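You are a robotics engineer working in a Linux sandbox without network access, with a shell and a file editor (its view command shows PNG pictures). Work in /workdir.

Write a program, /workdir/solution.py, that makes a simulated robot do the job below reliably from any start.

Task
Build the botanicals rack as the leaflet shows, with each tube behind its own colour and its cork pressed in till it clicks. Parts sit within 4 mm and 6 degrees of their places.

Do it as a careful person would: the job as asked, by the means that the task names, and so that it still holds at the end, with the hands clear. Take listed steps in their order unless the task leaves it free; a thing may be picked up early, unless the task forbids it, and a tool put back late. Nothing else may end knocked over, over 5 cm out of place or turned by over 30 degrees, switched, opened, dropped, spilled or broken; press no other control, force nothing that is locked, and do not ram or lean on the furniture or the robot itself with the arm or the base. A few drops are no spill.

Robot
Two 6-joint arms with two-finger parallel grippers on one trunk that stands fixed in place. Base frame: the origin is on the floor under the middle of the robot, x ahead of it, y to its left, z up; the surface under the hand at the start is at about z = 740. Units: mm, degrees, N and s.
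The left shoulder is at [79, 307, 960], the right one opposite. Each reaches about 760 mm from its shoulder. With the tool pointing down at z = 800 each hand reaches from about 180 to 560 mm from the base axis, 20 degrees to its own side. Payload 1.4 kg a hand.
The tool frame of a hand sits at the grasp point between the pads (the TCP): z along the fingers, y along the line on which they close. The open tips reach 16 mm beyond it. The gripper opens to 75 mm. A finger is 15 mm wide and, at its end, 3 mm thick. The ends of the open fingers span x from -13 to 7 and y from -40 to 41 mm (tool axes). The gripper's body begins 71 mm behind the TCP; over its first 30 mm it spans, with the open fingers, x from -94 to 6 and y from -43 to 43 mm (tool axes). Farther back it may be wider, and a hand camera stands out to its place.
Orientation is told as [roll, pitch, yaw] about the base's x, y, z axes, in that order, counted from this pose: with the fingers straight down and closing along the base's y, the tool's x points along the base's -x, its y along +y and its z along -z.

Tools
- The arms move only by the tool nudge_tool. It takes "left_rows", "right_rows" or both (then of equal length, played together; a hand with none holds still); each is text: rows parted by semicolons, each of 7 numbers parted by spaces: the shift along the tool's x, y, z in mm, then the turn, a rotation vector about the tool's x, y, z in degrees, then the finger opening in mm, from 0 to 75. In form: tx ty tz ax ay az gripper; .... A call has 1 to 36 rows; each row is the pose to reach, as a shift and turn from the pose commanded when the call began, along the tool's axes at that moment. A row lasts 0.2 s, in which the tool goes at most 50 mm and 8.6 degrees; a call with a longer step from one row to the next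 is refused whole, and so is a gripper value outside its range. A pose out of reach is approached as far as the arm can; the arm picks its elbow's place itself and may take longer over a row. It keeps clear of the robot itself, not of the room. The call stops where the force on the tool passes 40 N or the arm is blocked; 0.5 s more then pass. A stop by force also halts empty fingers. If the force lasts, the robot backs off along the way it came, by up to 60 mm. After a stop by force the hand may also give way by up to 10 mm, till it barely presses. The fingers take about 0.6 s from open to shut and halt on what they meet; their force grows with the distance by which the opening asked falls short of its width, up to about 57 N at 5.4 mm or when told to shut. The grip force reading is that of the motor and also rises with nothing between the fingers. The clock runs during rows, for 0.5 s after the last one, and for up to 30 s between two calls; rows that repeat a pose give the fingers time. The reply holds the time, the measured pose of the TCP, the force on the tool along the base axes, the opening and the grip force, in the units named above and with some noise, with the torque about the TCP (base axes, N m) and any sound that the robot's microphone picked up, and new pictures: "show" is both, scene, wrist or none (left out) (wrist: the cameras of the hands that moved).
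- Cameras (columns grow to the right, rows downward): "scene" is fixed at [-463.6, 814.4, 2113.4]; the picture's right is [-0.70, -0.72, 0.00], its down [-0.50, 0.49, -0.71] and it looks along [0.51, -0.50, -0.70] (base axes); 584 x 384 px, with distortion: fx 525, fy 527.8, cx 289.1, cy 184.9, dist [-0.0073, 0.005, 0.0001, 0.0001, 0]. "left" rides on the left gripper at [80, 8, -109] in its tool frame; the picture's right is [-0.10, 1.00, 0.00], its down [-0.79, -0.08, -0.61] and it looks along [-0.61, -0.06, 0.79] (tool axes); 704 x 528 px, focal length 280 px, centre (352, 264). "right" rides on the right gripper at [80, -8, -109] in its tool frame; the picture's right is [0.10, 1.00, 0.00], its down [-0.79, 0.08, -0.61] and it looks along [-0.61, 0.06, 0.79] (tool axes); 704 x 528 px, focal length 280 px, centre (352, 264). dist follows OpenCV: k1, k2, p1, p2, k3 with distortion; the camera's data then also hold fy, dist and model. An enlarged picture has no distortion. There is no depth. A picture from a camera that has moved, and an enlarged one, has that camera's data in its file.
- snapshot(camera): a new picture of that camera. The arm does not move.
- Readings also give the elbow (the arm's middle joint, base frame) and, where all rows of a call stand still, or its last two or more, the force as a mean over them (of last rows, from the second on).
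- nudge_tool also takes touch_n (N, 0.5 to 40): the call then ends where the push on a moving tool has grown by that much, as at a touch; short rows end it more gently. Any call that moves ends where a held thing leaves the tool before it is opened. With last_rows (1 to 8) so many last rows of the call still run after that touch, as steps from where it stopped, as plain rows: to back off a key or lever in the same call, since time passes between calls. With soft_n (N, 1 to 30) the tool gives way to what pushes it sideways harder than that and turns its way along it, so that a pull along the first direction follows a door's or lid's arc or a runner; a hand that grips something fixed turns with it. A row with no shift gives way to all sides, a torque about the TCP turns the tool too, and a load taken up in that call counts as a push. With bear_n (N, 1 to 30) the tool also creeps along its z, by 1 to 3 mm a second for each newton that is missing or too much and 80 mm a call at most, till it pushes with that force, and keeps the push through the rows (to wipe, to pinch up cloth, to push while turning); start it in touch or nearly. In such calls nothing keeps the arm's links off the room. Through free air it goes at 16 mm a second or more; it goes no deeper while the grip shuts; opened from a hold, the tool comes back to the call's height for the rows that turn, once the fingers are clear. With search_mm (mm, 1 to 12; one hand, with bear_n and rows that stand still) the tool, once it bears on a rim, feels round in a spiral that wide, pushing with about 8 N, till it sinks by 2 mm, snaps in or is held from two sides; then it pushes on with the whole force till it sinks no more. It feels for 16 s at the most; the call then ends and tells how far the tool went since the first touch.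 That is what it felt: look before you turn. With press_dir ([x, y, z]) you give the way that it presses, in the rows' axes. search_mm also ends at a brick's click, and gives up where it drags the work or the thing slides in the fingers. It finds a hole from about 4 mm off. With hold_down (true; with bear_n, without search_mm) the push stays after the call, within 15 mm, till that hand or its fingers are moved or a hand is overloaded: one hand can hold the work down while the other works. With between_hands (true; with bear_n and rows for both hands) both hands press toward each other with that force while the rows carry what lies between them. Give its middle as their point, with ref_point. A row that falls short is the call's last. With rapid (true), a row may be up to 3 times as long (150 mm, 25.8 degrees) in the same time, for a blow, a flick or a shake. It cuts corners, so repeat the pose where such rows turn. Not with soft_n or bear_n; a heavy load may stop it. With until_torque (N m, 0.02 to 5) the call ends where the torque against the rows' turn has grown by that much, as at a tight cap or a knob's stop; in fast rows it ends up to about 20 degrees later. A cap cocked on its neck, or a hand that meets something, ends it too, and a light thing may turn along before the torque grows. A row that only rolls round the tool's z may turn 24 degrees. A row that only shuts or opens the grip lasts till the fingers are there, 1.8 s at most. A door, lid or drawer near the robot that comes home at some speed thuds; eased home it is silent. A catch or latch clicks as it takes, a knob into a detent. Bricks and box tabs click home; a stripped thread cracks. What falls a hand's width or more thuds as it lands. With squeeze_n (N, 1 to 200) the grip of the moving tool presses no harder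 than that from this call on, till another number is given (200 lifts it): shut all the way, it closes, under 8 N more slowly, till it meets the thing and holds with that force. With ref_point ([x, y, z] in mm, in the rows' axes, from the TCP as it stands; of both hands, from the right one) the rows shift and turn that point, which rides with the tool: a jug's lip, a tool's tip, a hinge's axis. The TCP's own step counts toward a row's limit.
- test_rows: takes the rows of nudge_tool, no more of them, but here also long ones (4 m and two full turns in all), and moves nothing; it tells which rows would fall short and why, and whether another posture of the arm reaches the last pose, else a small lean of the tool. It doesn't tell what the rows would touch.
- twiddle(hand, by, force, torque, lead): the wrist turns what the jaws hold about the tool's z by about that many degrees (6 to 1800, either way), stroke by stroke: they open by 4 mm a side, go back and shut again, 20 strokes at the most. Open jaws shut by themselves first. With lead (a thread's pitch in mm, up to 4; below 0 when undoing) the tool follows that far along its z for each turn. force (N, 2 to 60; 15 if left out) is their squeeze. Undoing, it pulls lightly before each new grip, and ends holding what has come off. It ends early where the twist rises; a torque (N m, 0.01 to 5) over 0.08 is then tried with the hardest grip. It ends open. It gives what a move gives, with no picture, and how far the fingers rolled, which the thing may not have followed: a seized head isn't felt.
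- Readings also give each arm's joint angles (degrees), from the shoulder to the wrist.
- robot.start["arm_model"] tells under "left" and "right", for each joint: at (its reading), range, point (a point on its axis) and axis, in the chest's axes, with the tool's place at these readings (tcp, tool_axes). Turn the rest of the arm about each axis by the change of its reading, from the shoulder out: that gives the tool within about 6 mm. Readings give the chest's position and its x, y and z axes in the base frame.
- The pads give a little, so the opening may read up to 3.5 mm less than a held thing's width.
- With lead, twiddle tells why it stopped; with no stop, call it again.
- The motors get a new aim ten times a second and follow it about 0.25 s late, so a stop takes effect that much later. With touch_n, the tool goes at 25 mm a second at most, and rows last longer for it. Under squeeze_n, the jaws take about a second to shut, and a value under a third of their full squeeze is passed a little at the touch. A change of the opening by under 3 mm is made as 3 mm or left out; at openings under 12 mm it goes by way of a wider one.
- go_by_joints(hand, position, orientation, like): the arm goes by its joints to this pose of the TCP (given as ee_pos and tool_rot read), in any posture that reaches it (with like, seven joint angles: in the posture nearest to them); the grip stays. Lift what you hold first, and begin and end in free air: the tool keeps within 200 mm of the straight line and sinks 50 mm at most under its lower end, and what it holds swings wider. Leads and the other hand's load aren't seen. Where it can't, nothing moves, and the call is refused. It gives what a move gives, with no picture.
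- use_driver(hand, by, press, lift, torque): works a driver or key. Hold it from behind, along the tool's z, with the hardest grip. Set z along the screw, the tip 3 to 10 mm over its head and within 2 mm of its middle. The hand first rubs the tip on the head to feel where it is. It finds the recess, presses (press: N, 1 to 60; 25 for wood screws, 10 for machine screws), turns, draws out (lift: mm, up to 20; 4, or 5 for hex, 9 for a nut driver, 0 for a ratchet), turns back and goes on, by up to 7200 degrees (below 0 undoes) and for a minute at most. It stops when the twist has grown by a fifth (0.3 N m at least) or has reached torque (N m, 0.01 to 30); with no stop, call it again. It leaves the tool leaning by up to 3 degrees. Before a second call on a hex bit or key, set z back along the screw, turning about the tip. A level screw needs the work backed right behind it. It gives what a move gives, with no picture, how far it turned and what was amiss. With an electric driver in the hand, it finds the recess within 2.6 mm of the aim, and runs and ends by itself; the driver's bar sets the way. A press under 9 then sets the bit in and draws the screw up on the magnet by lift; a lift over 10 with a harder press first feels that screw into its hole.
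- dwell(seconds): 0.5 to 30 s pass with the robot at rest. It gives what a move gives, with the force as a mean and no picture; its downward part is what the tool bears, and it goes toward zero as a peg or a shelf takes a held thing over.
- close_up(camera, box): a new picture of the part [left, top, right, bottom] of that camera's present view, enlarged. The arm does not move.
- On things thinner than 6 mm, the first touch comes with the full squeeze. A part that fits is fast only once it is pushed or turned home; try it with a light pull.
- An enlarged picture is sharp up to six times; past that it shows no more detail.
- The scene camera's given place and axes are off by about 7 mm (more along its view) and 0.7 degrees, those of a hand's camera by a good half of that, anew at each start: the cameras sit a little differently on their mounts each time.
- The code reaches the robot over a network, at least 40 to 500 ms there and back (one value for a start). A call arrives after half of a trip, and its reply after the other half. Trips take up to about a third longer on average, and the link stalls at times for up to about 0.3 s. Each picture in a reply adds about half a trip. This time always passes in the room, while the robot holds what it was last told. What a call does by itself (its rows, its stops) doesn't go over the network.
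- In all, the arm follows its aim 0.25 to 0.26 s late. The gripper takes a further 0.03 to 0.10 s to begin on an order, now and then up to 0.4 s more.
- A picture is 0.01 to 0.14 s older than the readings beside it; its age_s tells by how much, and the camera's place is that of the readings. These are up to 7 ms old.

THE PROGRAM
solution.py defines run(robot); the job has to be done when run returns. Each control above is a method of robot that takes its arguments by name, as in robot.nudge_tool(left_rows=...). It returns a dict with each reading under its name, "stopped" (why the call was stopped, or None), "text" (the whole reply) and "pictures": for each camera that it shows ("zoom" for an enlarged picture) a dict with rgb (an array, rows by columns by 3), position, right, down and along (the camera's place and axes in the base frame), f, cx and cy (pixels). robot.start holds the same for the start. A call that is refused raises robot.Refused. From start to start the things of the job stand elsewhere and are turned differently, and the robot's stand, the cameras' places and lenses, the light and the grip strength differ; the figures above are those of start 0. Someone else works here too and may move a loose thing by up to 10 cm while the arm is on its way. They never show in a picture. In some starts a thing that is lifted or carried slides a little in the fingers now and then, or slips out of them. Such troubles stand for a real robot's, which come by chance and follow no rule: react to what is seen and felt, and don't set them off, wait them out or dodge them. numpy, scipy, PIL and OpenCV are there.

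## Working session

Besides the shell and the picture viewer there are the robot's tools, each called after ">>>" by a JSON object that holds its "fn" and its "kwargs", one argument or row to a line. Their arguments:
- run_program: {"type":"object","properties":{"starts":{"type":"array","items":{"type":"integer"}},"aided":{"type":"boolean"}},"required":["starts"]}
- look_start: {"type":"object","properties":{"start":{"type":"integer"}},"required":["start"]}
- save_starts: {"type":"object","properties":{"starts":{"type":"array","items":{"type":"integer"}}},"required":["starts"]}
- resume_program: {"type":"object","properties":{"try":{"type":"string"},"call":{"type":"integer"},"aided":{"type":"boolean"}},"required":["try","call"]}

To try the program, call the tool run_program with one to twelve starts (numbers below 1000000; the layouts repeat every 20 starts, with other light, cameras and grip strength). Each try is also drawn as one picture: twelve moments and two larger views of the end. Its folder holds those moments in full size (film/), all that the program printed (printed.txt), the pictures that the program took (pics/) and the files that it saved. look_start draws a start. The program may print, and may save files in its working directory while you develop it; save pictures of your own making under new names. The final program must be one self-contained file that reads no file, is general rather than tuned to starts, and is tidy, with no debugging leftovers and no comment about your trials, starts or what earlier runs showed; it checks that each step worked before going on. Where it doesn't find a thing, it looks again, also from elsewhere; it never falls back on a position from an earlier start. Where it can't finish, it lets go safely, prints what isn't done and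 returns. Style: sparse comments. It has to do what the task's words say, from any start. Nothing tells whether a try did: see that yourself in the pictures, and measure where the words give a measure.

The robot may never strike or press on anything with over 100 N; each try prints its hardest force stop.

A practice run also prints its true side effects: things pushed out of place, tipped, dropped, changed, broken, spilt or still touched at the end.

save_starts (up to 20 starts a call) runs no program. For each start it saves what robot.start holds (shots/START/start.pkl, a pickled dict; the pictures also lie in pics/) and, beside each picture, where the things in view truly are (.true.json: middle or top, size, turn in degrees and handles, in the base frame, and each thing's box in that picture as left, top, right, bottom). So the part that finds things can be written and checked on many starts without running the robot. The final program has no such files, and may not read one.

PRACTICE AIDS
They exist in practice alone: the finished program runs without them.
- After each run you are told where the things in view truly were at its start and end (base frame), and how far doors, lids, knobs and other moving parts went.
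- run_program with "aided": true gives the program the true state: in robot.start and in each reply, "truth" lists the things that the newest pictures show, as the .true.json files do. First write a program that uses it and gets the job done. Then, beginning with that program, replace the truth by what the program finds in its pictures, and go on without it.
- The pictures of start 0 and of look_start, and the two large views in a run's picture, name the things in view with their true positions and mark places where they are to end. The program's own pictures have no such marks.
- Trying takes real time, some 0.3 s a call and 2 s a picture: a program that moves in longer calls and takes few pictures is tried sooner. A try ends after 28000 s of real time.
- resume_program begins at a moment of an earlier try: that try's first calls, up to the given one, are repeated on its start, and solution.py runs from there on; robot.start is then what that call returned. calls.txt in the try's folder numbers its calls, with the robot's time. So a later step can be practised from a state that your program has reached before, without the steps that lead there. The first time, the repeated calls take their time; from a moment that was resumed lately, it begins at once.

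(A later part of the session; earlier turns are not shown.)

```bash
cd /workdir; for s in 1 4; do grep RES runs/012_start$s/log.txt | cut -c5-; echo; done
```

```text
start drift [-0.0 -0.1 0.0 -0.2 0.5 -0.4] unseen [0.0 -0.0 -0.0 0.0 -0.0 0.0] F [-0.4 0.0 1.0]
cmd (0, 4, 0) [-0.0 -0.1 -0.1 -0.7 2.5 -0.0]
a drift [-0.1 -0.0 0.0 -0.0 0.0 -0.1] unseen [0.0 0.0 0.2 0.0 -1.9 0.1] F [-1.3 -2.6 -0.2]
dwell [-0.0 -0.1 -0.1 -0.8 2.3 -0.2]
b drift [-0.1 -0.0 0.0 0.0 0.2 -0.1] unseen [0.0 0.0 0.2 0.1 -1.8 0.1] F [-1.3 -1.5 -0.5]
cmd (0, -4, 0) [0.0 -0.1 0.1 -0.2 -2.4 0.5]
a drift [-0.0 0.0 -0.0 0.2 0.6 -0.3] unseen [-0.0 -0.0 -0.0 -0.1 0.1 0.2] F [-0.4 -0.2 0.8]
cmd (4, 0, 0) [-0.0 0.4 0.0 4.6 0.5 3.9]
a drift [-0.0 0.0 -0.0 -0.0 0.1 -0.3] unseen [0.0 0.0 -0.0 0.3 0.1 0.4] F [1.2 0.7 0.9]
dwell [-0.0 0.4 0.0 4.6 0.5 3.9]
b drift [-0.0 0.0 -0.0 -0.0 0.1 -0.3] unseen [0.0 0.0 -0.0 0.3 0.1 0.5] F [0.5 0.8 -0.5]
cmd (-4, 0, 0) [0.0 -0.5 -0.0 -4.3 0.1 -2.9]
a drift [-0.0 0.0 -0.0 0.1 0.1 -0.1] unseen [-0.0 -0.0 -0.0 0.0 -0.0 0.1] F [-2.3 -1.1 -0.2]
cmd (0, 0, -4) [-0.0 0.3 -0.1 0.3 0.1 -1.9]
a drift [-0.0 -0.0 0.0 -0.0 0.4 -0.2] unseen [0.0 0.0 0.1 0.2 -0.4 0.3] F [-0.9 -0.5 -1.1]
dwell [-0.0 0.3 -0.1 0.3 0.1 -1.8]
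b drift [-0.0 -0.0 0.0 -0.1 0.4 -0.3] unseen [0.0 0.0 0.1 0.2 -0.4 0.3] F [-0.7 0.4 0.0]
cmd (0, 0, 4) [0.0 -0.2 0.1 -0.8 -0.3 0.5]
a drift [-0.1 -0.0 -0.0 0.1 -0.0 0.0] unseen [0.0 0.0 0.0 -0.1 0.3 0.0] F [-1.0 -0.2 0.5]
cmd (0, 10, 0) [-0.2 0.0 -0.1 0.1 8.7 -0.0]
a drift [-0.1 -0.0 0.0 0.2 0.2 -0.2] unseen [0.0 -0.0 0.2 -0.1 -1.7 0.1] F [-1.6 -0.9 0.6]
cmd (0, -10, 0) [0.1 -0.3 -0.1 -1.1 -7.4 -0.3]
a drift [0.1 0.0 0.0 -0.2 -0.1 0.3] unseen [-0.0 0.0 -0.0 0.1 0.2 0.3] F [1.6 2.7 1.3]
cmd (0, 0, -20) [0.1 0.9 0.0 4.3 -0.8 -13.8]
a drift [-0.0 0.1 0.1 0.2 0.2 0.4] unseen [0.0 0.0 -0.1 0.2 0.5 0.4] F [0.4 0.3 -0.2]
cmd (0, 0, 20) [0.0 -1.3 -0.0 -5.5 -0.1 11.6]
a drift [0.0 -0.0 0.1 0.1 -0.9 -0.2] unseen [0.0 -0.0 -0.0 -0.0 -0.0 -0.1] F [-2.6 -2.4 0.0]
vert 3 -1 [0.9 -0.2 -30.7] F [0.1 0.1 0.4]
vert 3 1 [-2.2 -1.8 22.4] F [-0.8 -0.4 -0.6]
vert 3 -1 [2.5 1.5 -22.0] F [0.3 0.6 0.1]
vert 3 1 [-2.4 -1.4 22.1] F [-0.3 -0.8 -0.7]
vert 8 -1 [2.2 1.5 -22.8] F [-0.7 -0.1 -0.2]
vert 8 1 [-1.6 -1.5 22.3] F [-0.9 -0.2 -0.1]
vert 8 -1 [1.4 0.9 -23.4] F [-1.2 -0.3 0.8]
vert 8 1 [-1.7 -1.0 23.0] F [-1.1 0.5 0.0]

start drift [0.1 0.0 0.1 0.1 0.1 0.2] unseen [0.0 -0.0 0.0 -0.0 -0.0 -0.0] F [1.7 0.9 -0.1]
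cmd (0, 4, 0) [0.0 0.0 0.0 0.1 1.7 0.3]
a drift [0.0 0.0 -0.0 -0.2 0.2 -0.0] unseen [0.1 -0.0 0.2 0.2 -1.8 -0.0] F [0.0 -0.1 0.2]
dwell [-0.0 0.1 -0.1 0.1 1.7 0.3]
b drift [0.0 -0.1 0.1 -0.2 0.2 -0.0] unseen [0.1 -0.0 0.2 0.2 -1.8 -0.0] F [0.6 -0.5 0.1]
cmd (0, -4, 0) [0.0 -0.0 0.1 0.1 -2.1 0.1]
a drift [0.1 -0.1 0.0 -0.4 0.2 -0.3] unseen [0.0 -0.0 -0.0 0.4 -0.0 0.0] F [-1.2 0.3 0.0]
cmd (4, 0, 0) [0.0 0.4 0.0 4.2 0.6 3.3]
a drift [0.0 -0.0 0.0 -0.2 0.1 -0.0] unseen [0.0 0.0 -0.0 0.3 -0.3 0.0] F [1.5 0.8 -0.5]
dwell [0.0 0.4 0.0 4.3 0.4 3.5]
b drift [0.0 -0.0 0.0 -0.3 0.3 -0.2] unseen [0.0 0.0 -0.0 0.3 -0.3 0.0] F [-0.3 0.3 -0.6]
cmd (-4, 0, 0) [0.1 -0.4 -0.1 -4.1 0.2 -3.1]
a drift [-0.0 -0.0 0.1 0.0 -0.2 -0.1] unseen [0.0 -0.0 0.0 0.2 -0.2 -0.0] F [-1.2 -0.2 -0.5]
cmd (0, 0, -4) [-0.1 0.1 0.1 -1.2 -0.3 -3.4]
a drift [0.0 0.0 0.0 0.1 0.5 -0.2] unseen [0.0 -0.0 0.0 0.2 -0.6 0.2] F [-0.8 -0.4 -1.0]
dwell [-0.1 0.1 0.1 -1.1 -0.2 -3.3]
b drift [0.0 0.0 0.0 0.1 0.4 -0.3] unseen [0.0 -0.0 0.0 0.2 -0.6 0.2] F [-0.2 -0.9 -0.5]
cmd (0, 0, 4) [0.1 -0.4 -0.0 -1.4 -0.1 0.4]
a drift [-0.0 -0.0 -0.0 -0.2 0.1 -0.0] unseen [0.0 -0.0 0.0 -0.0 -0.4 -0.0] F [-0.3 0.4 -0.2]
cmd (0, 10, 0) [-0.2 0.2 -0.1 0.7 8.8 0.7]
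a drift [0.0 -0.1 0.0 0.0 -0.0 0.1] unseen [0.0 -0.0 0.3 0.1 -2.2 0.2] F [-0.5 -1.2 -0.3]
cmd (0, -10, 0) [0.1 -0.1 0.1 0.5 -8.4 -0.1]
a drift [0.0 0.0 0.1 -0.2 0.2 0.3] unseen [-0.0 -0.0 0.0 -0.0 -0.1 -0.1] F [-1.1 -0.1 -0.8]
cmd (0, 0, -20) [0.0 0.7 0.1 1.8 -1.5 -15.2]
a drift [-0.0 0.0 -0.0 0.1 0.1 0.1] unseen [0.0 0.0 0.0 -0.1 0.1 0.4] F [-1.4 0.4 -1.3]
cmd (0, 0, 20) [0.1 -0.9 -0.1 -1.7 0.0 13.5]
a drift [-0.0 -0.0 0.0 -0.3 0.4 -0.1] unseen [0.0 -0.0 0.1 0.1 -0.6 0.1] F [-2.7 -1.7 1.3]
vert 3 -1 [0.4 1.0 -31.7] F [0.5 -0.4 0.2]
vert 3 1 [-1.4 -0.9 23.2] F [-0.2 -0.2 -0.1]
vert 3 -1 [2.4 1.3 -23.2] F [0.3 -0.1 0.5]
vert 3 1 [-0.9 -0.4 23.9] F [0.8 1.4 0.1]
vert 8 -1 [-0.1 1.1 -23.3] F [1.5 0.6 1.0]
vert 8 1 [-1.7 -1.5 22.7] F [-2.5 -1.4 -1.0]
vert 8 -1 [3.1 1.5 -21.0] F [0.3 0.6 0.8]
vert 8 1 [-2.1 -2.0 21.8] F [-0.5 -0.2 -0.9]
```

```bash
cd /workdir/dev; ls -la; cat build.sh; wc -l *.py; cat p1_geom.py
```

```text
total 460
drwxr-xr-x 2 agent agent   4096 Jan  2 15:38 .
drwxr-xr-x 8 agent agent   4096 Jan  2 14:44 ..
-rwxr-xr-x 1 agent agent    157 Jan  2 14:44 build.sh
-rw-r--r-- 1 agent agent   3011 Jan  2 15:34 dbg.py
-rw-r--r-- 1 agent agent   1355 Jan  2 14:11 e1.py
-rw-r--r-- 1 agent agent   1711 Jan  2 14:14 e2.py
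-rw-r--r-- 1 agent agent   1184 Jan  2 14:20 e3.py
-rw-r--r-- 1 agent agent    435 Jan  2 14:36 e4.py
-rw-r--r-- 1 agent agent   1162 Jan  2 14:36 explib.py
-rw-r--r-- 1 agent agent   7201 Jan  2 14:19 fing.pkl
-rw-r--r-- 1 agent agent   7326 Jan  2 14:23 fing2.pkl
-rw-r--r-- 1 agent agent   3600 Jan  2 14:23 fingfit.py
-rw-r--r-- 1 agent agent 301678 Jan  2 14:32 kdata.pkl
-rw-r--r-- 1 agent agent   2200 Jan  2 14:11 kin.py
-rw-r--r-- 1 agent agent   3461 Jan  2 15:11 lib.py
-rw-r--r-- 1 agent agent    464 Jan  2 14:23 mont.py
-rw-r--r-- 1 agent agent   2815 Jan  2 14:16 off.py
-rw-r--r-- 1 agent agent   5220 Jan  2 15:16 p1_geom.py
-rw-r--r-- 1 agent agent  18591 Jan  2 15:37 p2_see.py
-rw-r--r-- 1 agent agent   6884 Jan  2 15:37 p3_things.py
-rw-r--r-- 1 agent agent   7840 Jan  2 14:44 p4_robot.py
-rw-r--r-- 1 agent agent   4656 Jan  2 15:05 p5_scene.py
-rw-r--r-- 1 agent agent   4646 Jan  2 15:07 p6_plan.py
-rw-r--r-- 1 agent agent  10973 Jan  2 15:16 p7_job.py
-rw-r--r-- 1 agent agent    354 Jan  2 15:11 v.py
-rw-r--r-- 1 agent agent   2401 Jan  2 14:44 x5.py
-rw-r--r-- 1 agent agent   1039 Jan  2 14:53 x6.py
-rw-r--r-- 1 agent agent    830 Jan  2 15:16 x7.py
-rw-r--r-- 1 agent agent   1092 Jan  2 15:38 x8.py
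#!/bin/bash
cd /workdir; cat dev/p[1-9]_*.py $(for f in "$@"; do echo dev/$f.py; done) > solution.py; python3 -m py_compile solution.py && wc -l solution.py
   49 dbg.py
   21 e1.py
   33 e2.py
   20 e3.py
   10 e4.py
   24 explib.py
   59 fingfit.py
   47 kin.py
   62 lib.py
    8 mont.py
   46 off.py
  172 p1_geom.py
  383 p2_see.py
  139 p3_things.py
  184 p4_robot.py
  109 p5_scene.py
  113 p6_plan.py
  236 p7_job.py
    7 v.py
   40 x5.py
   21 x6.py
   15 x7.py
   16 x8.py
 1814 total
"""Builds the botanicals rack: sides, rail, tubes, corks, pestle."""
import copy
import functools
import itertools

import cv2
import numpy as np
from scipy.optimize import linear_sum_assignment
from scipy.spatial.transform import Rotation

TABLE = 740.0
HANDS = ("left", "right")
SIGN = {"left": 1, "right": -1}
UP = np.array([0.0, 0.0, 1.0])
DOWNWARD = np.diag([-1.0, 1.0, -1.0])
DEG = np.pi / 180
norm = np.linalg.norm


# ---------------------------------------------------------------- geometry

def cross(a, b):
    return np.array([a[1] * b[2] - a[2] * b[1], a[2] * b[0] - a[0] * b[2], a[0] * b[1] - a[1] * b[0]])


def exp_rot(v):
    return cv2.Rodrigues(np.asarray(v, float).reshape(3, 1))[0]


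def log_rot(R):
    return Rotation.from_matrix(R).as_rotvec()


def rot_y(degrees):
    return exp_rot([0, degrees * DEG, 0])


def rot_z(degrees):
    return exp_rot([0, 0, degrees * DEG])


def frame(R=None, p=(0, 0, 0)):
    T = np.eye(4)
    T[:3, 3] = p
    if R is not None:
        T[:3, :3] = R
    return T


def shift(x=0.0, y=0.0, z=0.0):
    return frame(None, (x, y, z))


def inv(T):
    return frame(T[:3, :3].T, -T[:3, :3].T @ T[:3, 3])


def apply(T, points):
    return np.asarray(points, float) @ T[:3, :3].T + T[:3, 3]


def step_frame(x):
    return frame(exp_rot(x[:3]), x[3:6])


def frame_step(T):
    return np.r_[log_rot(T[:3, :3]), T[:3, 3]]


def adjoint(T):
    """Carries a small step (turn, shift) from T's own axes to its parent's."""
    R, A = T[:3, :3], np.zeros((6, 6))
    A[:3, :3] = A[3:, 3:] = R
    A[3:, :3] = np.cross(T[:3, 3], R.T).T
    return A


def standing(x, y, yaw, z=TABLE):
    return frame(rot_z(yaw), (x, y, z))


def yaw_of(T):
    return np.degrees(np.arctan2(T[1, 0], T[0, 0]))


def lean_of(T):
    return np.degrees(np.arccos(np.clip(T[2, 2], -1, 1)))


def wrap(angle, period=360):
    return (angle + period / 2) % period - period / 2


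def unit(v):
    return v / (norm(v, axis=-1, keepdims=True) + 1e-12)


def tool_pose(p, yaw=0.0, tilt=0.0):
    """Fingers down, leaning by tilt so that they point along the heading yaw."""
    return frame(rot_z(yaw) @ rot_y(-tilt) @ DOWNWARD, p)


def between(A, B, t):
    turn = log_rot(A[:3, :3].T @ B[:3, :3])
    return frame(A[:3, :3] @ exp_rot(turn * t), A[:3, 3] + t * (B[:3, 3] - A[:3, 3]))


def orthonormal(M):
    u, _, vt = np.linalg.svd(M)
    return u @ vt


def spread(turn, move):
    """Information matrix of a pose known to so many degrees and millimetres."""
    return np.diag(1 / np.r_[np.ones(3) * turn * DEG, np.ones(3) * move] ** 2)


def angle_about(axis, u, v):
    u, v = u - axis * (axis @ u), v - axis * (axis @ v)
    return np.arctan2(axis @ cross(u, v), u @ v)


def screw(point, axis, turn):
    R = exp_rot(axis * turn)
    return frame(R, point - R @ point)


class Chain:
    """Kinematics of one arm, from the robot's own arm model."""
    JOINTS = [0, 1, 3, 4, 5, 6]

    def __init__(self, start, hand):
        model = start["arm_model"][hand]
        chest = frame(np.array(start["chest axes"]).T, start["chest position"])
        self.at = np.array(model["at"])[self.JOINTS]
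        self.range = np.array(model["range"])[self.JOINTS]
        self.points = P = apply(chest, np.array(model["point"])[self.JOINTS])
        self.axes = A = unit(np.array(model["axis"])[self.JOINTS] @ chest[:3, :3].T)
        self.home = frame(orthonormal(chest[:3, :3] @ np.array(model["tool_axes"]).T),
                          apply(chest, model["tcp"]))
        self.wrist = P[5] + A[5] * (A[5] @ (P[4] - P[5]))

    def forward(self, q):
        """The tool's pose, and each joint's point and axis."""
        T, points, axes = np.eye(4), [], []
        for point, axis, turn in zip(self.points, self.axes, (q - self.at) * DEG):
            points.append(apply(T, point))
            axes.append(T[:3, :3] @ axis)
            T = T @ screw(point, axis, turn)
        return T @ self.home, np.array(points), np.array(axes)

    def solve(self, T):
        """Joint angles for a pose, and the degrees left to the nearest limit (below 0: out of reach)."""
        P, A, M = self.points, self.axes, T @ inv(self.home)
        swing = angle_about(A[0], self.wrist - P[0], apply(M, self.wrist) - P[0])
        M = screw(P[0], A[0], -swing) @ M
        pitch = angle_about(A[1], A[5], M[:3, :3] @ A[5])
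        R = exp_rot(A[1] * pitch)
        upper, fore = P[2] - P[1], P[3] - P[2]
        span = apply(M, self.wrist) - R @ (self.wrist - P[3]) - P[1]
        cos = (span @ span - upper @ upper - fore @ fore) / (2 * norm(upper) * norm(fore))
        bent = angle_about(A[1], upper, fore)
        elbow = np.sign(bent) * np.arccos(np.clip(cos, -1, 1)) - bent
        shoulder = angle_about(A[1], upper + exp_rot(A[1] * elbow) @ fore, span)
        R = R.T @ M[:3, :3]
        lean = angle_about(A[4], A[5], R @ A[5])
        roll = angle_about(A[5], A[4], exp_rot(-A[4] * lean) @ R @ A[4])
        turns = [swing, shoulder, elbow, pitch - shoulder - elbow, lean, roll]
        q = self.at + np.degrees(turns)
        q[[3, 5]] = wrap(q[[3, 5]])
        room = np.minimum(q - self.range[:, 0], self.range[:, 1] - q) - [0, 0, 12, 0, 25, 0]
        return q, room.min() - 50 * max(cos - 1, 0)
```

```bash
cd /workdir/dev; cat p2_see.py p3_things.py
```

```text
# ------------------------------------------------- pictures and edge fitting
# An edge sample is a row: point, direction, outward direction, kind of contrast.

ANY, DARK, LIGHT, WARM = range(4)
COLOURS = {
    "slate": lambda v, r, g: (-0.4 - v, 0.1 - r - g, r + 0.35, g + 0.45),
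    "wood": lambda v, r, g: (2 * r + 0.3 * np.clip(v, -1.2, 0) - 0.225, g - 0.02, (1.05 - g) / 2),
    "vivid": lambda v, r, g: (np.hypot(r, 0.7 * g) - 0.28,),
    "blue": lambda v, r, g: (-0.38 - g, -0.05 - r),
    "brown": lambda v, r, g: (r - 0.08, g - 0.3, 0.95 - g),
    "pink": lambda v, r, g: (r - 0.2, -0.05 - g),
    "yellow": lambda v, r, g: (g - 0.85, r + 0.2, 0.25 - r),
    "green": lambda v, r, g: (-0.22 - r, g - 0.15),
    "white": lambda v, r, g: (v + 0.7, -0.06 - r - g, r + 0.3, g + 0.35),
}


class View:
    """A hand camera's picture; cam is the best guess of where it was taken."""

    def __init__(self, picture, hand, q, tool, width):
        self.rgb = picture["rgb"].astype(np.float32)
        self.f = picture["f"]
        self.centre = np.array([picture["cx"], picture["cy"]]) - 0.5
        self.size = np.array(self.rgb.shape[1::-1])
        self.hand, self.q, self.tool, self.width = hand, q, tool, width
        self.cam = self.mount = self.free = None
        self.grey = self.rgb @ np.float32([0.35, 0.5, 0.15])
        soft = np.log(cv2.GaussianBlur(self.rgb, (0, 0), 0.9) + 4)
        self.tones = soft @ np.float32([[0.35, 1, 0], [0.5, -1, 1], [0.15, 0, -1]])
        self.warm = self.tones[..., 1] + self.tones[..., 2]
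        self.table, self.maps = None, {}

    def pixels(self, X):
        return X[..., :2] / np.maximum(X[..., 2:], 1) * self.f + self.centre

    def project(self, points):
        return self.pixels(apply(inv(self.cam), points))

    def on_level(self, uv, z):
        ray = self.cam[:3, :3] @ np.r_[(np.asarray(uv) - self.centre) / self.f, 1]
        return self.cam[:3, 3] + ray * (z - self.cam[2, 3]) / min(ray[2], -1e-3)

    def set_mount(self, mount):
        """Also marks the pixels that the gripper hides."""
        self.mount = mount
        hidden = np.zeros(self.rgb.shape[:2], np.uint8)
        for part in gripper_parts(self.width, SIGN[self.hand]):
            uv = np.clip(self.pixels(apply(inv(mount), part)), -9000, 9000)
            cv2.fillConvexPoly(hidden, cv2.convexHull(np.int32(uv.round())), 1)
        grow = 2 * int(self.f / 200) + 3
        self.free = 1 - cv2.dilate(hidden, np.ones((grow, grow), np.uint8)).astype(np.float32)

    def table_tone(self):
        """Brightness, red over green and green over blue (logarithms) of the bare table."""
        uv, seen = self.level(TABLE, np.array([230.0, -420.0]), (55, 140), 6)
        tones = sample(self.tones, uv)[seen > 0.9]
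        if len(tones) < 60:
            tones = self.tones.reshape(-1, 3)[::50]
        low, high = np.percentile(tones[:, 0], [45, 85])
        return np.median(tones[(tones[:, 0] >= low) & (tones[:, 0] <= high)], 0)

    def colour(self, name):
        """How well each pixel fits a colour, from -1 to 1, judged against the table."""
        if name not in self.maps:
            if self.table is None:
                self.table = self.table_tone()
            fit = np.min(COLOURS[name](*np.moveaxis(self.tones - self.table, -1, 0)), axis=0)
            self.maps[name] = np.clip(fit * 10, -1, 1).astype(np.float32)
        return self.maps[name]

    def level(self, z, corner, shape, step):
        """Pixels of a level grid at height z, and where that grid is in sight."""
        grid = np.moveaxis(np.indices(shape), 0, -1) * step + corner
        X = apply(inv(self.cam), np.dstack([grid, np.full(shape, z)]))
        uv = self.pixels(X)
        return uv, sample(self.free, uv) * (X[..., 2] > 20)


def sample(image, uv):
    if not uv.size:
        return np.zeros(uv.shape[:-1] + image.shape[2:])
    flat = np.clip(uv, -9999, 9999).astype(np.float32)
    flat = flat.reshape(-1, flat.shape[-2] if flat.ndim > 2 else 1, 2)
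    out = cv2.remap(image, flat[..., 0], flat[..., 1], cv2.INTER_LINEAR)
    return out.reshape(uv.shape[:-1] + image.shape[2:])


def box_corners(xs, ys, zs):
    return np.array(list(itertools.product(xs, ys, zs)), float)


def gripper_parts(width, sign):
    """Convex pieces of the gripper in the tool's axes."""
    tip = [[6, 0, 16], [-5, 0, 16], [6, 3.3, 13], [6, 7.5, -12], [6, 0, -12], [-29, 0, -12]]
    root = [[6, 7.5, -12], [6, 0, -12], [-29, 0, -12], [-62, 0, -48], [6, 24, -50],
            [6, 25, -66], [6, 0, -66], [-62, 25, -66]]
    parts = [(np.array(piece) + [0, width / 2, 0]) * [1, side, 1]
             for side in (-1, 1) for piece in (tip, root)]
    parts.append(box_corners((4, -90), (sign * (width / 2 - 40), sign * (width / 2 + 25)), (-58, -72)))
    parts.append(box_corners((-4, -90), (-44, 44), (-62, -100)))
    return parts


def line(a, b, out, kind, pitch=4.0, margin=1.5):
    a, b = np.array(a, float), np.array(b, float)
    length = norm(b - a)
    n = max(1, int((length - 2 * margin) / pitch + 0.5))
    along = margin + (np.arange(n) + 0.5) / n * (length - 2 * margin)
    rest = np.r_[(b - a) / length, out, kind]
    return np.c_[a + along[:, None] * rest[:3], np.tile(rest, (n, 1))]


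def moved(T, rows):
    return np.c_[apply(T, rows[:, :3]), rows[:, 3:6] @ T[:3, :3].T, rows[:, 6:9] @ T[:3, :3].T, rows[:, 9]]


def rectangle(x, y, z, hx, hy, kind, pitch=4.0):
    return np.vstack(
        [line((x + s * hx, y - hy, z), (x + s * hx, y + hy, z), (s, 0, 0), kind, pitch) for s in (-1, 1)]
        + [line((x - hx, y + s * hy, z), (x + hx, y + s * hy, z), (0, s, 0), kind, pitch) for s in (-1, 1)])


def arc(x, y, z, r, kind, start=0.0, end=2 * np.pi, n=16, rise=0.0):
    a = start + (np.arange(n) + 0.5) / n * (end - start)
    c, s, o = np.cos(a), np.sin(a), np.zeros(n)
    return np.c_[x + r * c, y + r * s, z + o, -s, c, o, c, s, rise + o, kind + o]


def rounded(rows, eye, radius):
    """Moves outline samples of sharp edges to where an edge of this radius shows."""
    across = unit(np.cross(rows[:, 3:6], rows[:, :3] - eye))
    across *= np.sign((across * rows[:, 6:9]).sum(1, keepdims=True))
    rows[:, :3] += radius * (across - rows[:, 6:9])
    return rows


def box_edges(low, high, eye, kind, inner=None, pitch=4.0, radius=0.0):
    """Outline of a box seen from eye; with inner, also the edges between seen faces."""
    ends, rows = (np.array(low, float), np.array(high, float)), [np.zeros((0, 10))]
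    for i, j, si, sj in itertools.product(range(3), range(3), (0, 1), (0, 1)):
        if i >= j:
            continue
        seen = [(eye[k] - ends[s][k]) * (2 * s - 1) > 0 for k, s in ((i, si), (j, sj))]
        if not any(seen) or (all(seen) and inner is None):
            continue
        a, b, out = ends[0].copy(), ends[1].copy(), np.zeros(3)
        a[i] = b[i] = ends[si][i]
        a[j] = b[j] = ends[sj][j]
        out[i], out[j] = 2 * si - 1, 2 * sj - 1
        if all(seen):
            rows.append(line(a - 0.3 * radius * out, b - 0.3 * radius * out, out, inner, pitch))
        else:
            rows.append(rounded(line(a, b, out, kind, pitch), eye, radius))
    return np.vstack(rows)


def facing(r, eye):
    """The span of angles over which an upright cylinder of radius r faces the eye."""
    heading, half = np.arctan2(eye[1], eye[0]), np.arccos(min(r / norm(eye[:2]), 1))
    return heading - half, heading + half


def flanks(r, low, high, eye, kind, pitch=3.0, r_high=None):
    """The two straight outlines of an upright cylinder or cone."""
    r_high = r if r_high is None else r_high
    level = r + (r_high - r) * (eye[2] - low) / (high - low)
    if norm(eye[:2]) < abs(level) + 2:
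        return np.zeros((0, 10))
    outs = [np.array([np.cos(a), np.sin(a), 0]) for a in facing(level, eye)]
    return np.vstack([line(r * o + low * UP, r_high * o + high * UP, o, kind, pitch, 0.5) for o in outs])


def rim(r, z, eye, kind, near, rise, n=10):
    """The near or far part of a cylinder's rim; rise tells whether the cylinder ends upward there."""
    a, b = facing(r, eye)
    a, b = (a, b) if near else (b, a + 2 * np.pi)
    rows = arc(0, 0, z, r, kind, a, b, max(1, round(n * (b - a) / np.pi)), rise)
    if near == (rise * (eye[2] - z) > 0):
        rows[:, 6:9] = rise * UP
    return rows


def hides(solids, eye, points):
    """Which points lie behind any of the solids (pose, low, high, round) seen from eye."""
    hidden = np.zeros(len(points), bool)
    for T, low, high, is_round in solids:
        o = apply(inv(T), eye)
        d = apply(inv(T), points) - o + 1e-9
        t0, t1 = (np.array(low) - o) / d, (np.array(high) - o) / d
        enter, leave = np.minimum(t0, t1).max(1), np.maximum(t0, t1).min(1)
        if is_round:
            a, b = (d[:, :2] ** 2).sum(1), d[:, :2] @ o[:2]
            gap = b * b - a * (o[:2] @ o[:2] - high[0] ** 2)
            root = np.sqrt(np.maximum(gap, 0))
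            enter = np.maximum(enter, (-b - root) / a)
            leave = np.where(gap > 0, np.minimum(leave, (root - b) / a), -1)
        hidden |= (enter < leave) & (leave > 0) & (enter < 1 - 0.7 / norm(d, axis=1))
    return hidden


def find_edges(view, uv, along, out, kinds, reach):
    """Offset along out (pixels) and clearness of the best edge near each sample."""
    step = max(0.5, reach / 16)
    s = np.arange(-int(reach / step) - 4, int(reach / step) + 5) * step
    spots = uv[:, None] + s[None, :, None] * out[:, None]
    offsets = np.array([-2, -1, 0, 1, 2]) * max(0.8, view.f / 500)
    grey, warm = (sum(sample(image, spots + k * along[:, None]) for k in offsets) / 5
                  for image in (view.grey, view.warm))

    def slope(p):
        return (p[:, 4:] + 2 * p[:, 3:-1] - 2 * p[:, 1:-3] - p[:, :-4]) / 4

    dg, dw, level = slope(grey), slope(warm), (grey[:, 4:] + grey[:, :-4]) / 2 + 25
    s, kinds = s[2:-2], kinds[:, None]
    sharp = np.select([kinds == DARK, kinds == LIGHT, kinds == WARM],
                      [dg / level, -dg / level, abs(dg) / level * 0.6 - dw * 0.8],
                      np.hypot(dg / level, dw * 0.6))
    peak = (sharp[:, 1:-1] >= sharp[:, :-2]) & (sharp[:, 1:-1] >= sharp[:, 2:])
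    score = np.sqrt(np.clip(sharp[:, 1:-1], 0, None)) * np.exp(-0.5 * (s[1:-1] / reach) ** 2) * peak
    i, rows = score.argmax(1) + 1, np.arange(len(uv))
    tied = np.where((kinds == DARK) | (kinds == LIGHT), sharp * level / level[rows, i][:, None], sharp)
    a, b, c = tied[rows, i - 1], tied[rows, i], tied[rows, i + 1]
    offset = s[i] + step * np.clip((a - c) / np.minimum(2 * (a - 2 * b + c), -1e-6), -1.5, 1.5)
    return offset, np.clip((b - 0.015) / 0.05, 0, 1) * (score.max(1) > 0)


def in_sight(view, T, edges, solids):
    """The samples of a thing at pose T that show, with their pixels and directions."""
    to_cam = inv(view.cam) @ T
    X = apply(to_cam, edges[:, :3])
    uv = view.pixels(X)
    along = unit(view.pixels(apply(to_cam, edges[:, :3] + 0.2 * edges[:, 3:6])) - uv)
    out = along[:, ::-1] * [1, -1]
    outward = view.pixels(apply(to_cam, edges[:, :3] + 0.2 * edges[:, 6:9])) - uv
    out *= np.where((out * outward).sum(1) < 0, -1, 1)[:, None]
    keep = (X[:, 2] > 15) & ((uv > 5) & (uv < view.size - 6)).all(1)
    if view.free is not None:
        for side in (-2, 2):
            keep &= sample(view.free, uv + side * out) > 0.5
    keep &= ~hides(solids, view.cam[:3, 3], apply(T, edges[:, :3]))
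    return edges[keep], uv[keep], along[keep], out[keep]


def edge_matches(view, T, edges, solids, reach):
    """Pairs the samples of a thing at pose T with edges in the picture."""
    edges, uv, along, out = in_sight(view, T, edges, solids)
    if not len(edges):
        return edges[:, :3], uv, out, np.zeros(0)
    offset, clear = find_edges(view, uv, along, out, edges[:, 9], reach)
    return edges[:, :3], uv + offset[:, None] * out, out, clear


def snap(views, T, edges_of, steps, solids, grain):
    """Tries a grid of steps, grain millimetres apart, and keeps the one whose outline stands out most."""
    score = -1e-3 * norm(steps - np.eye(4), axis=(1, 2))
    for view in views:
        edges, uv, _, out = in_sight(view, T, edges_of(apply(inv(T), view.cam[:3, 3])), solids)
        if len(edges) < 8:
            continue
        edges, out = edges[::1 + len(edges) // 120], out[::1 + len(edges) // 120]
        to_cam = inv(view.cam) @ T @ steps
        X = edges[:, :3] @ to_cam[:, :3, :3].transpose(0, 2, 1) + to_cam[:, None, :3, 3]
        uv, across = view.pixels(X), out * np.maximum(0.6 * grain * view.f / np.maximum(X[..., 2:], 30), 1.5)
        change = sample(view.tones, uv + across) - sample(view.tones, uv - across)
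        light, warm, kinds = change[..., 0], change[..., 1] + change[..., 2], edges[:, 9]
        sharp = np.select([kinds == DARK, kinds == LIGHT, kinds == WARM],
                          [light, -light, 0.3 * abs(light) - warm], 0.4 * norm(change, axis=-1))
        seen = sample(view.free, uv + across) * sample(view.free, uv - across)
        score += (np.tanh(sharp / 0.3) * seen).sum(1)
    return T @ steps[score.argmax()]


def step_grid(*ranges):
    """All steps from six lists: turns about x, y, z (degrees), shifts along them."""
    return np.array([step_frame(np.r_[np.array(x[:3]) * DEG, x[3:]]) for x in itertools.product(*ranges)])


class Fit:
    """A fitted pose: info is what the pictures alone tell, good the share of edges met."""

    def __init__(self, T, info, good, count, strength):
        self.T, self.info, self.good, self.count, self.strength = T, info, good, count, strength


def fit_pose(views, T, edges_of, prior, reaches=(6, 3, 2), solids=(), anchor=None):
    """Moves a thing's pose until its edges lie on those in the views."""
    anchor = T if anchor is None else anchor
    for reach in reaches:
        matches = []
        for view in views:
            zoom = view.f / 280
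            edges = edges_of(apply(inv(T), view.cam[:3, 3]))
            matches.append((view, zoom ** 0.5) + edge_matches(
                view, T, edges, solids, reach * zoom ** (1 if reach > 2 else 0.6)))
        for scale in (reach / 2, reach / 3, reach / 5, reach / 5):
            info, pull, met, count, strength = np.zeros((6, 6)), np.zeros(6), 0.0, 0, 0.0
            for view, coarse, P, target, out, clear in matches:
                to_cam = inv(view.cam) @ T
                X = apply(to_cam, P)
                miss = ((view.pixels(X) - target) * out).sum(1) / coarse
                G = np.c_[out, -(out * X[:, :2]).sum(1) / X[:, 2]] * view.f / X[:, 2:] / coarse
                G = G @ to_cam[:3, :3]
                jac = np.c_[np.cross(P, G), G]
                weight = clear / (1 + (miss / scale) ** 2) ** 1.5 / (2.5 * scale) ** 2
                info += jac.T @ (jac * weight[:, None])
                pull += jac.T @ (weight * miss)
                met += ((abs(miss) < 0.9) & (clear > 0.2)).sum()
                count += len(P)
                strength += clear @ np.exp(-miss ** 2)
            T = T @ step_frame(-np.linalg.solve(info + prior, pull + prior @ frame_step(inv(anchor) @ T)))
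    return Fit(T, info, met / max(count, 1), count, strength / max(count, 1))


def search(views, probes, low, high, step, yaws, count=3, apart=25):
    """Best (score, pose) places for a thing, told by probes (colour, point, weight)."""
    pad = int(max(norm(p[:2]) for _, p, _ in probes) / step) + 2
    shape = np.int32((np.array(high) - low) / step) + 1
    levels = {}
    for name, z in {(name, p[2]) for name, p, _ in probes}:
        total, votes = 0, 0
        for view in views:
            uv, seen = view.level(TABLE + z, np.array(low) - pad * step, tuple(shape + 2 * pad), step)
            total, votes = total + sample(view.colour(name), uv) * seen, votes + seen
        levels[name, z] = total / np.maximum(votes, 1)
    scores = np.zeros((len(yaws), *shape), np.float32)
    for score, yaw in zip(scores, yaws):
        cells = np.int32(np.round(apply(frame(rot_z(yaw)), [p for _, p, _ in probes]) / step)) + pad
        for (name, p, weight), (i, j, _) in zip(probes, cells):
            score += weight * levels[name, p[2]][i:i + shape[0], j:j + shape[1]]
    best, turn = cv2.GaussianBlur(scores.max(0), (0, 0), 0.7), scores.argmax(0)
    found = []
    for _ in range(count):
        i, j = np.unravel_index(best.argmax(), best.shape)
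        found.append((best[i, j] / sum(abs(w) for _, _, w in probes),
                      standing(low[0] + i * step, low[1] + j * step, yaws[turn[i, j]])))
        cv2.circle(best, (int(j), int(i)), int(apart / step), -1e3, -1)
    return found


def probes_at(name, weight, xs, ys, zs):
    return [(name, tuple(p), weight) for p in box_corners(xs, ys, zs)]


# ------------------------------------------------------ the camera's mount

FINGER_OUTLINE = (
    (-1, -1, [[6.07, -3.28, 11.87], [5.99, -5.07, 2.0], [6.18, -7.51, -12.47], [6.21, -19.4, -41.1]]),
    (-1, 1, [[9.13, -0.66, 14.13], [-4.3, -0.22, 15.53], [-17.85, -0.36, 1.24], [-37.33, -1.68, -20.17]]),
    (1, 1, [[5.91, 3.03, 11.82], [5.94, 6.9, -9.99], [6.16, 7.48, -13.09], [6.12, 13.92, -28.36],
            [5.99, 22.12, -47.59]]),
    (1, -1, [[4.49, 0.03, 15.63], [-5.03, -0.07, 15.44], [-17.83, -0.1, 0.69], [-30.99, 0.83, -13.56],
             [-39.91, 1.43, -23.57]]))


def finger_edges(width, hand):
    rows = []
    for side, out, corners in FINGER_OUTLINE:
        corners = (np.array(corners) + [0, side * width / 2, 0]) * [1, SIGN[hand], 1]
        rows += [line(a, b, (0, out * SIGN[hand], 0), DARK, 3, 0.5) for a, b in zip(corners, corners[1:])]
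    return np.vstack(rows)


def fit_mount(views, nominal):
    """The camera's pose in the tool's axes, from the open fingers' outline."""
    edges = finger_edges(np.mean([v.width for v in views]), views[0].hand)
    shifts = box_corners(np.arange(-11, 12), np.arange(-11, 12), np.arange(-22, 23, 2))
    X = apply(inv(nominal), edges[:, :3])
    score = 0
    for view in views:
        uv = view.pixels(X)
        along = unit(view.pixels(apply(inv(nominal), edges[:, :3] + edges[:, 3:6])) - uv)
        out = along[:, ::-1] * [1, -1]
        out *= 2 * np.sign(out[:, :1] * edges[:, 7:8])
        light = np.log(cv2.GaussianBlur(view.grey, (0, 0), 1.2) + 10)
        uv = view.pixels(X - shifts[:, None])
        score = score + np.clip(sample(light, uv + out) - sample(light, uv - out), -0.3, 0.6).mean(1)
    guess = nominal @ shift(*shifts[score.argmax()])
    for view in views:
        view.cam, view.free = np.eye(4), None
    return inv(fit_pose(views, inv(guess), lambda eye: edges, spread(0.25, 8), (3, 2, 2)).T)


# ------------------------------------------------------------- the parts
# Each part's own frame stands in the middle of its underside.

BASE_TOP, SLOT_X, SHOULDER = 24.0, 140.0, 77.0
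SLOT_FLOOR, HOLE_FLOOR = 10.0, 10.0
HOLES = np.array([-105.0, -63.0, -21.0, 21.0, 63.0, 105.0])
LABELS = ("blue", "brown", "pink", "yellow", "green", "white")
BLOCK_PLACES = box_corners((-55, 0, 55), (-30, 30), [5])
BAND = (92.5, 109.5)
BASE_MARKS = np.vstack(
    [rectangle(0, -35, BASE_TOP + 0.2, 126, 11, LIGHT)]
    + [rectangle(s * SLOT_X, 0, BASE_TOP, 7.65, 25.7, DARK, 3) for s in (-1, 1)]
    + [arc(x, 0, BASE_TOP, 13.5, DARK) for x in HOLES])
RAIL_MARKS = np.vstack(
    [rectangle(s * SLOT_X, 0, 12, 7.75, 11.6, ANY, 3) for s in (-1, 1)]
    + [arc(x, 0, 12, 13.5, ANY) for x in HOLES])


def block_of(x, y, low, high):
    return (-x, -y, low), (x, y, high), False


def rod(r, low, high):
    return (-r, -r, low), (r, r, high), True


def unhidden(edges, eye, solid):
    return edges[~hides([(np.eye(4), *solid)], eye, edges[:, :3])]


def base_edges(eye):
    return np.vstack([box_edges((-160, -50, 0), (160, 50, BASE_TOP), eye, DARK), BASE_MARKS])


def rail_edges(eye):
    return np.vstack([box_edges((-160, -25, 0), (160, 25, 12), eye, WARM, radius=0.3), RAIL_MARKS])


def block_edges(eye):
    return box_edges((-85, -56, 0), (85, 56, 36), eye, WARM)


def side_edges(eye):
    body = box_edges((-7, -25, 0), (7, 25, SHOULDER), eye, WARM, ANY, 3, 1.2)
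    body = body[(abs(body[:, 1]) > 12) | (body[:, 2] < SHOULDER - 2)]
    tenon = box_edges((-7, -11.1, SHOULDER), (7, 11.1, 92), eye, ANY, ANY, 3, 1.2)
    return np.vstack([unhidden(body, eye, block_of(7, 11.1, SHOULDER, 92)), tenon[tenon[:, 2] > SHOULDER + 1.5]])


def cork_edges(eye):
    stem = np.vstack([flanks(9.8, 1, 11, eye, WARM, 2), rim(9.8, 0.5, eye, WARM, True, -1)])
    return np.vstack([unhidden(stem, eye, rod(13.5, 11, 26)), flanks(13.5, 11, 24, eye, WARM, 2),
                      rim(13.5, 11, eye, ANY, True, -1), rim(13.5, 24.1, eye, ANY, True, 1),
                      rim(12.3, 26, eye, WARM, False, 1, 14)])


def tube_edges(eye, R=10.9, Z=2.0):
    """The glass hardly shows: the band and the contents stand for the tube."""
    contents = np.vstack([flanks(R, Z + 1, BAND[0], eye, ANY, 9), rim(R, Z, eye, ANY, True, -1, 26)])
    return np.vstack([flanks(12.8, *BAND, eye, ANY, 2), rim(12.8, BAND[0], eye, ANY, True, -1, 10),
                      rim(12.8, BAND[1], eye, ANY, True, 1, 16), rim(12.8, BAND[1], eye, ANY, False, 1, 16),
                      unhidden(contents, eye, rod(12.8, *BAND))])


def pestle_edges(eye):
    return np.vstack([flanks(11.5, 3, 100, eye, ANY), flanks(11.5, 100, 125, eye, ANY, r_high=13),
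                      rim(10.5, 133, eye, ANY, True, 1), rim(10.5, 133, eye, ANY, False, 1)])


def leaflet_edges(eye):
    return np.vstack([line((-210, 0, 0), (210, 0, 0), (0, -1, 0), ANY, 6)]
                     + [line((s * 210, 0, 0), (s * 210, 96, 265), (s, 0, 0), ANY, 6) for s in (-1, 1)])


def ring(name, weight, r, z, n=6):
    return [(name, (r * np.cos(a), r * np.sin(a), z), weight) for a in np.arange(n) * 2 * np.pi / n]


class Kind:
    """What one sort of part looks like. Its look repeats every period degrees (0: round)."""

    def __init__(self, name, edges, solids, probes, period, turn_step=0, sure=1.1):
        self.name, self.edges, self.solids, self.probes = name, edges, solids, probes
        self.period, self.sure = period, sure
        self.yaws = np.arange(0, period, turn_step) if period else [0]
        self.corners = np.vstack([box_corners(*zip(low, high)) for low, high, _ in solids])
        self.height = self.corners[:, 2].max()
        self.apart = 22 if self.corners[:, 0].max() < 50 else 60
        turns = np.arange(-3, 4) * turn_step / 2.5 if period else [0]
        self.steps = step_grid([0], [0], turns, np.arange(-12, 13, 3), np.arange(-12, 13, 3), [0])


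BASE = Kind("base", base_edges, [block_of(160, 50, 0, BASE_TOP)],
            [p for name, x in zip(LABELS, HOLES) for p in probes_at(name, 1, (x - 8, x + 8), (-39, -31), [BASE_TOP])]
            + probes_at("slate", 0.6, np.linspace(-145, 145, 7), (-12, 15, 38), [BASE_TOP])
            + probes_at("slate", -0.6, np.linspace(-120, 120, 4), (-75, 75), [0]), 360, 3)
RAIL = Kind("rail", rail_edges, [block_of(160, 25, 0, 12)],
            probes_at("wood", 1, np.linspace(-152, 152, 9), (-19, 19), [12])
            + probes_at("wood", -1, np.linspace(-150, 150, 7), (-42, 42), [6])
            + probes_at("wood", -2, (-176, 176), (-12, 12), [6]), 180, 3, 1.4)
BLOCK = Kind("block", block_edges, [block_of(85, 56, 0, 36)],
             probes_at("wood", 1, (-78, -27, 27, 78), (-49, 0, 49), [36])
             + probes_at("vivid", 1, (-78, -27, 27, 78), (-49, 49), [36])
             + probes_at("vivid", 1.5, (-55, 0, 55), (-30, 30), (70, 106))
             + probes_at("wood", -1, np.linspace(-70, 70, 3), (-85, 85), [18])
             + probes_at("wood", -1, (-112, 112), (-35, 0, 35), [18]), 180, 5, 1.0)
SIDE = Kind("side", side_edges, [block_of(7, 25, 0, SHOULDER), block_of(7, 11.1, SHOULDER, 92)],
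            probes_at("wood", 1, [0], (-20, 0, 20), (6, 40, 72)) + probes_at("wood", 2, [0], [0], [88])
            + probes_at("wood", -0.4, (-24, 24), (-12, 12), (6, 72))
            + probes_at("wood", -0.4, [0], (-42, 42), (6, 72)), 180, 15, 1.2)
CORK = Kind("cork", cork_edges, [rod(9.8, 0, 11), rod(13.5, 11, 26)],
            ring("wood", 1, 8, 22) + ring("wood", -0.75, 26, 16, 8), 0, 0, 1.3)
TUBE = Kind("tube", tube_edges, [rod(12.7, 0, 125)], [], 0)
PESTLE = Kind("pestle", pestle_edges, [rod(11.5, 0, 100), rod(13, 100, 137)], [], 0)
LEAFLET = Kind("leaflet", leaflet_edges,
               [((-210, 0.36 * z, z), (210, 193 - 0.36 * z, z + 22), False) for z in range(0, 264, 22)],
               [p for z in (8, 50, 130) for p in probes_at("white", 1, np.linspace(-195, 195, 7), [0.36 * z], [z])]
               + probes_at("white", -1.5, np.linspace(-195, 195, 7), [-14], [0])
               + probes_at("white", -2, (-228, 228), (10, 30), [0]), 360, 3, 0.9)
LEAFLET.yaws = np.arange(-130, -49, 3)
AREA = np.array([190.0, -580.0]), np.array([680.0, 500.0])
ON_TABLE = np.diag(1 / np.r_[0.5 * DEG, 0.5 * DEG, 10 * DEG, 15, 15, 3] ** 2)


def fit_standing(view, kind, T, solids=(), prior=ON_TABLE):
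    """Finds a thing that stands within about 12 mm of T."""
    T = snap([view], T, kind.edges, kind.steps, solids, 3)
    return fit_pose([view], T, kind.edges, prior, (6, 4, 3, 2, 2), solids)


def search_base(view, solids=()):
    best = None
    for _, T in search([view], BASE.probes, (220, -300), (680, 260), 4, BASE.yaws, 2):
        fit = fit_pose([view], T, base_edges, spread(4, 20), (14, 10, 7, 5, 3, 2, 2), solids)
        if best is None or fit.good * fit.count > best.good * best.count:
            best = fit
    return best
```

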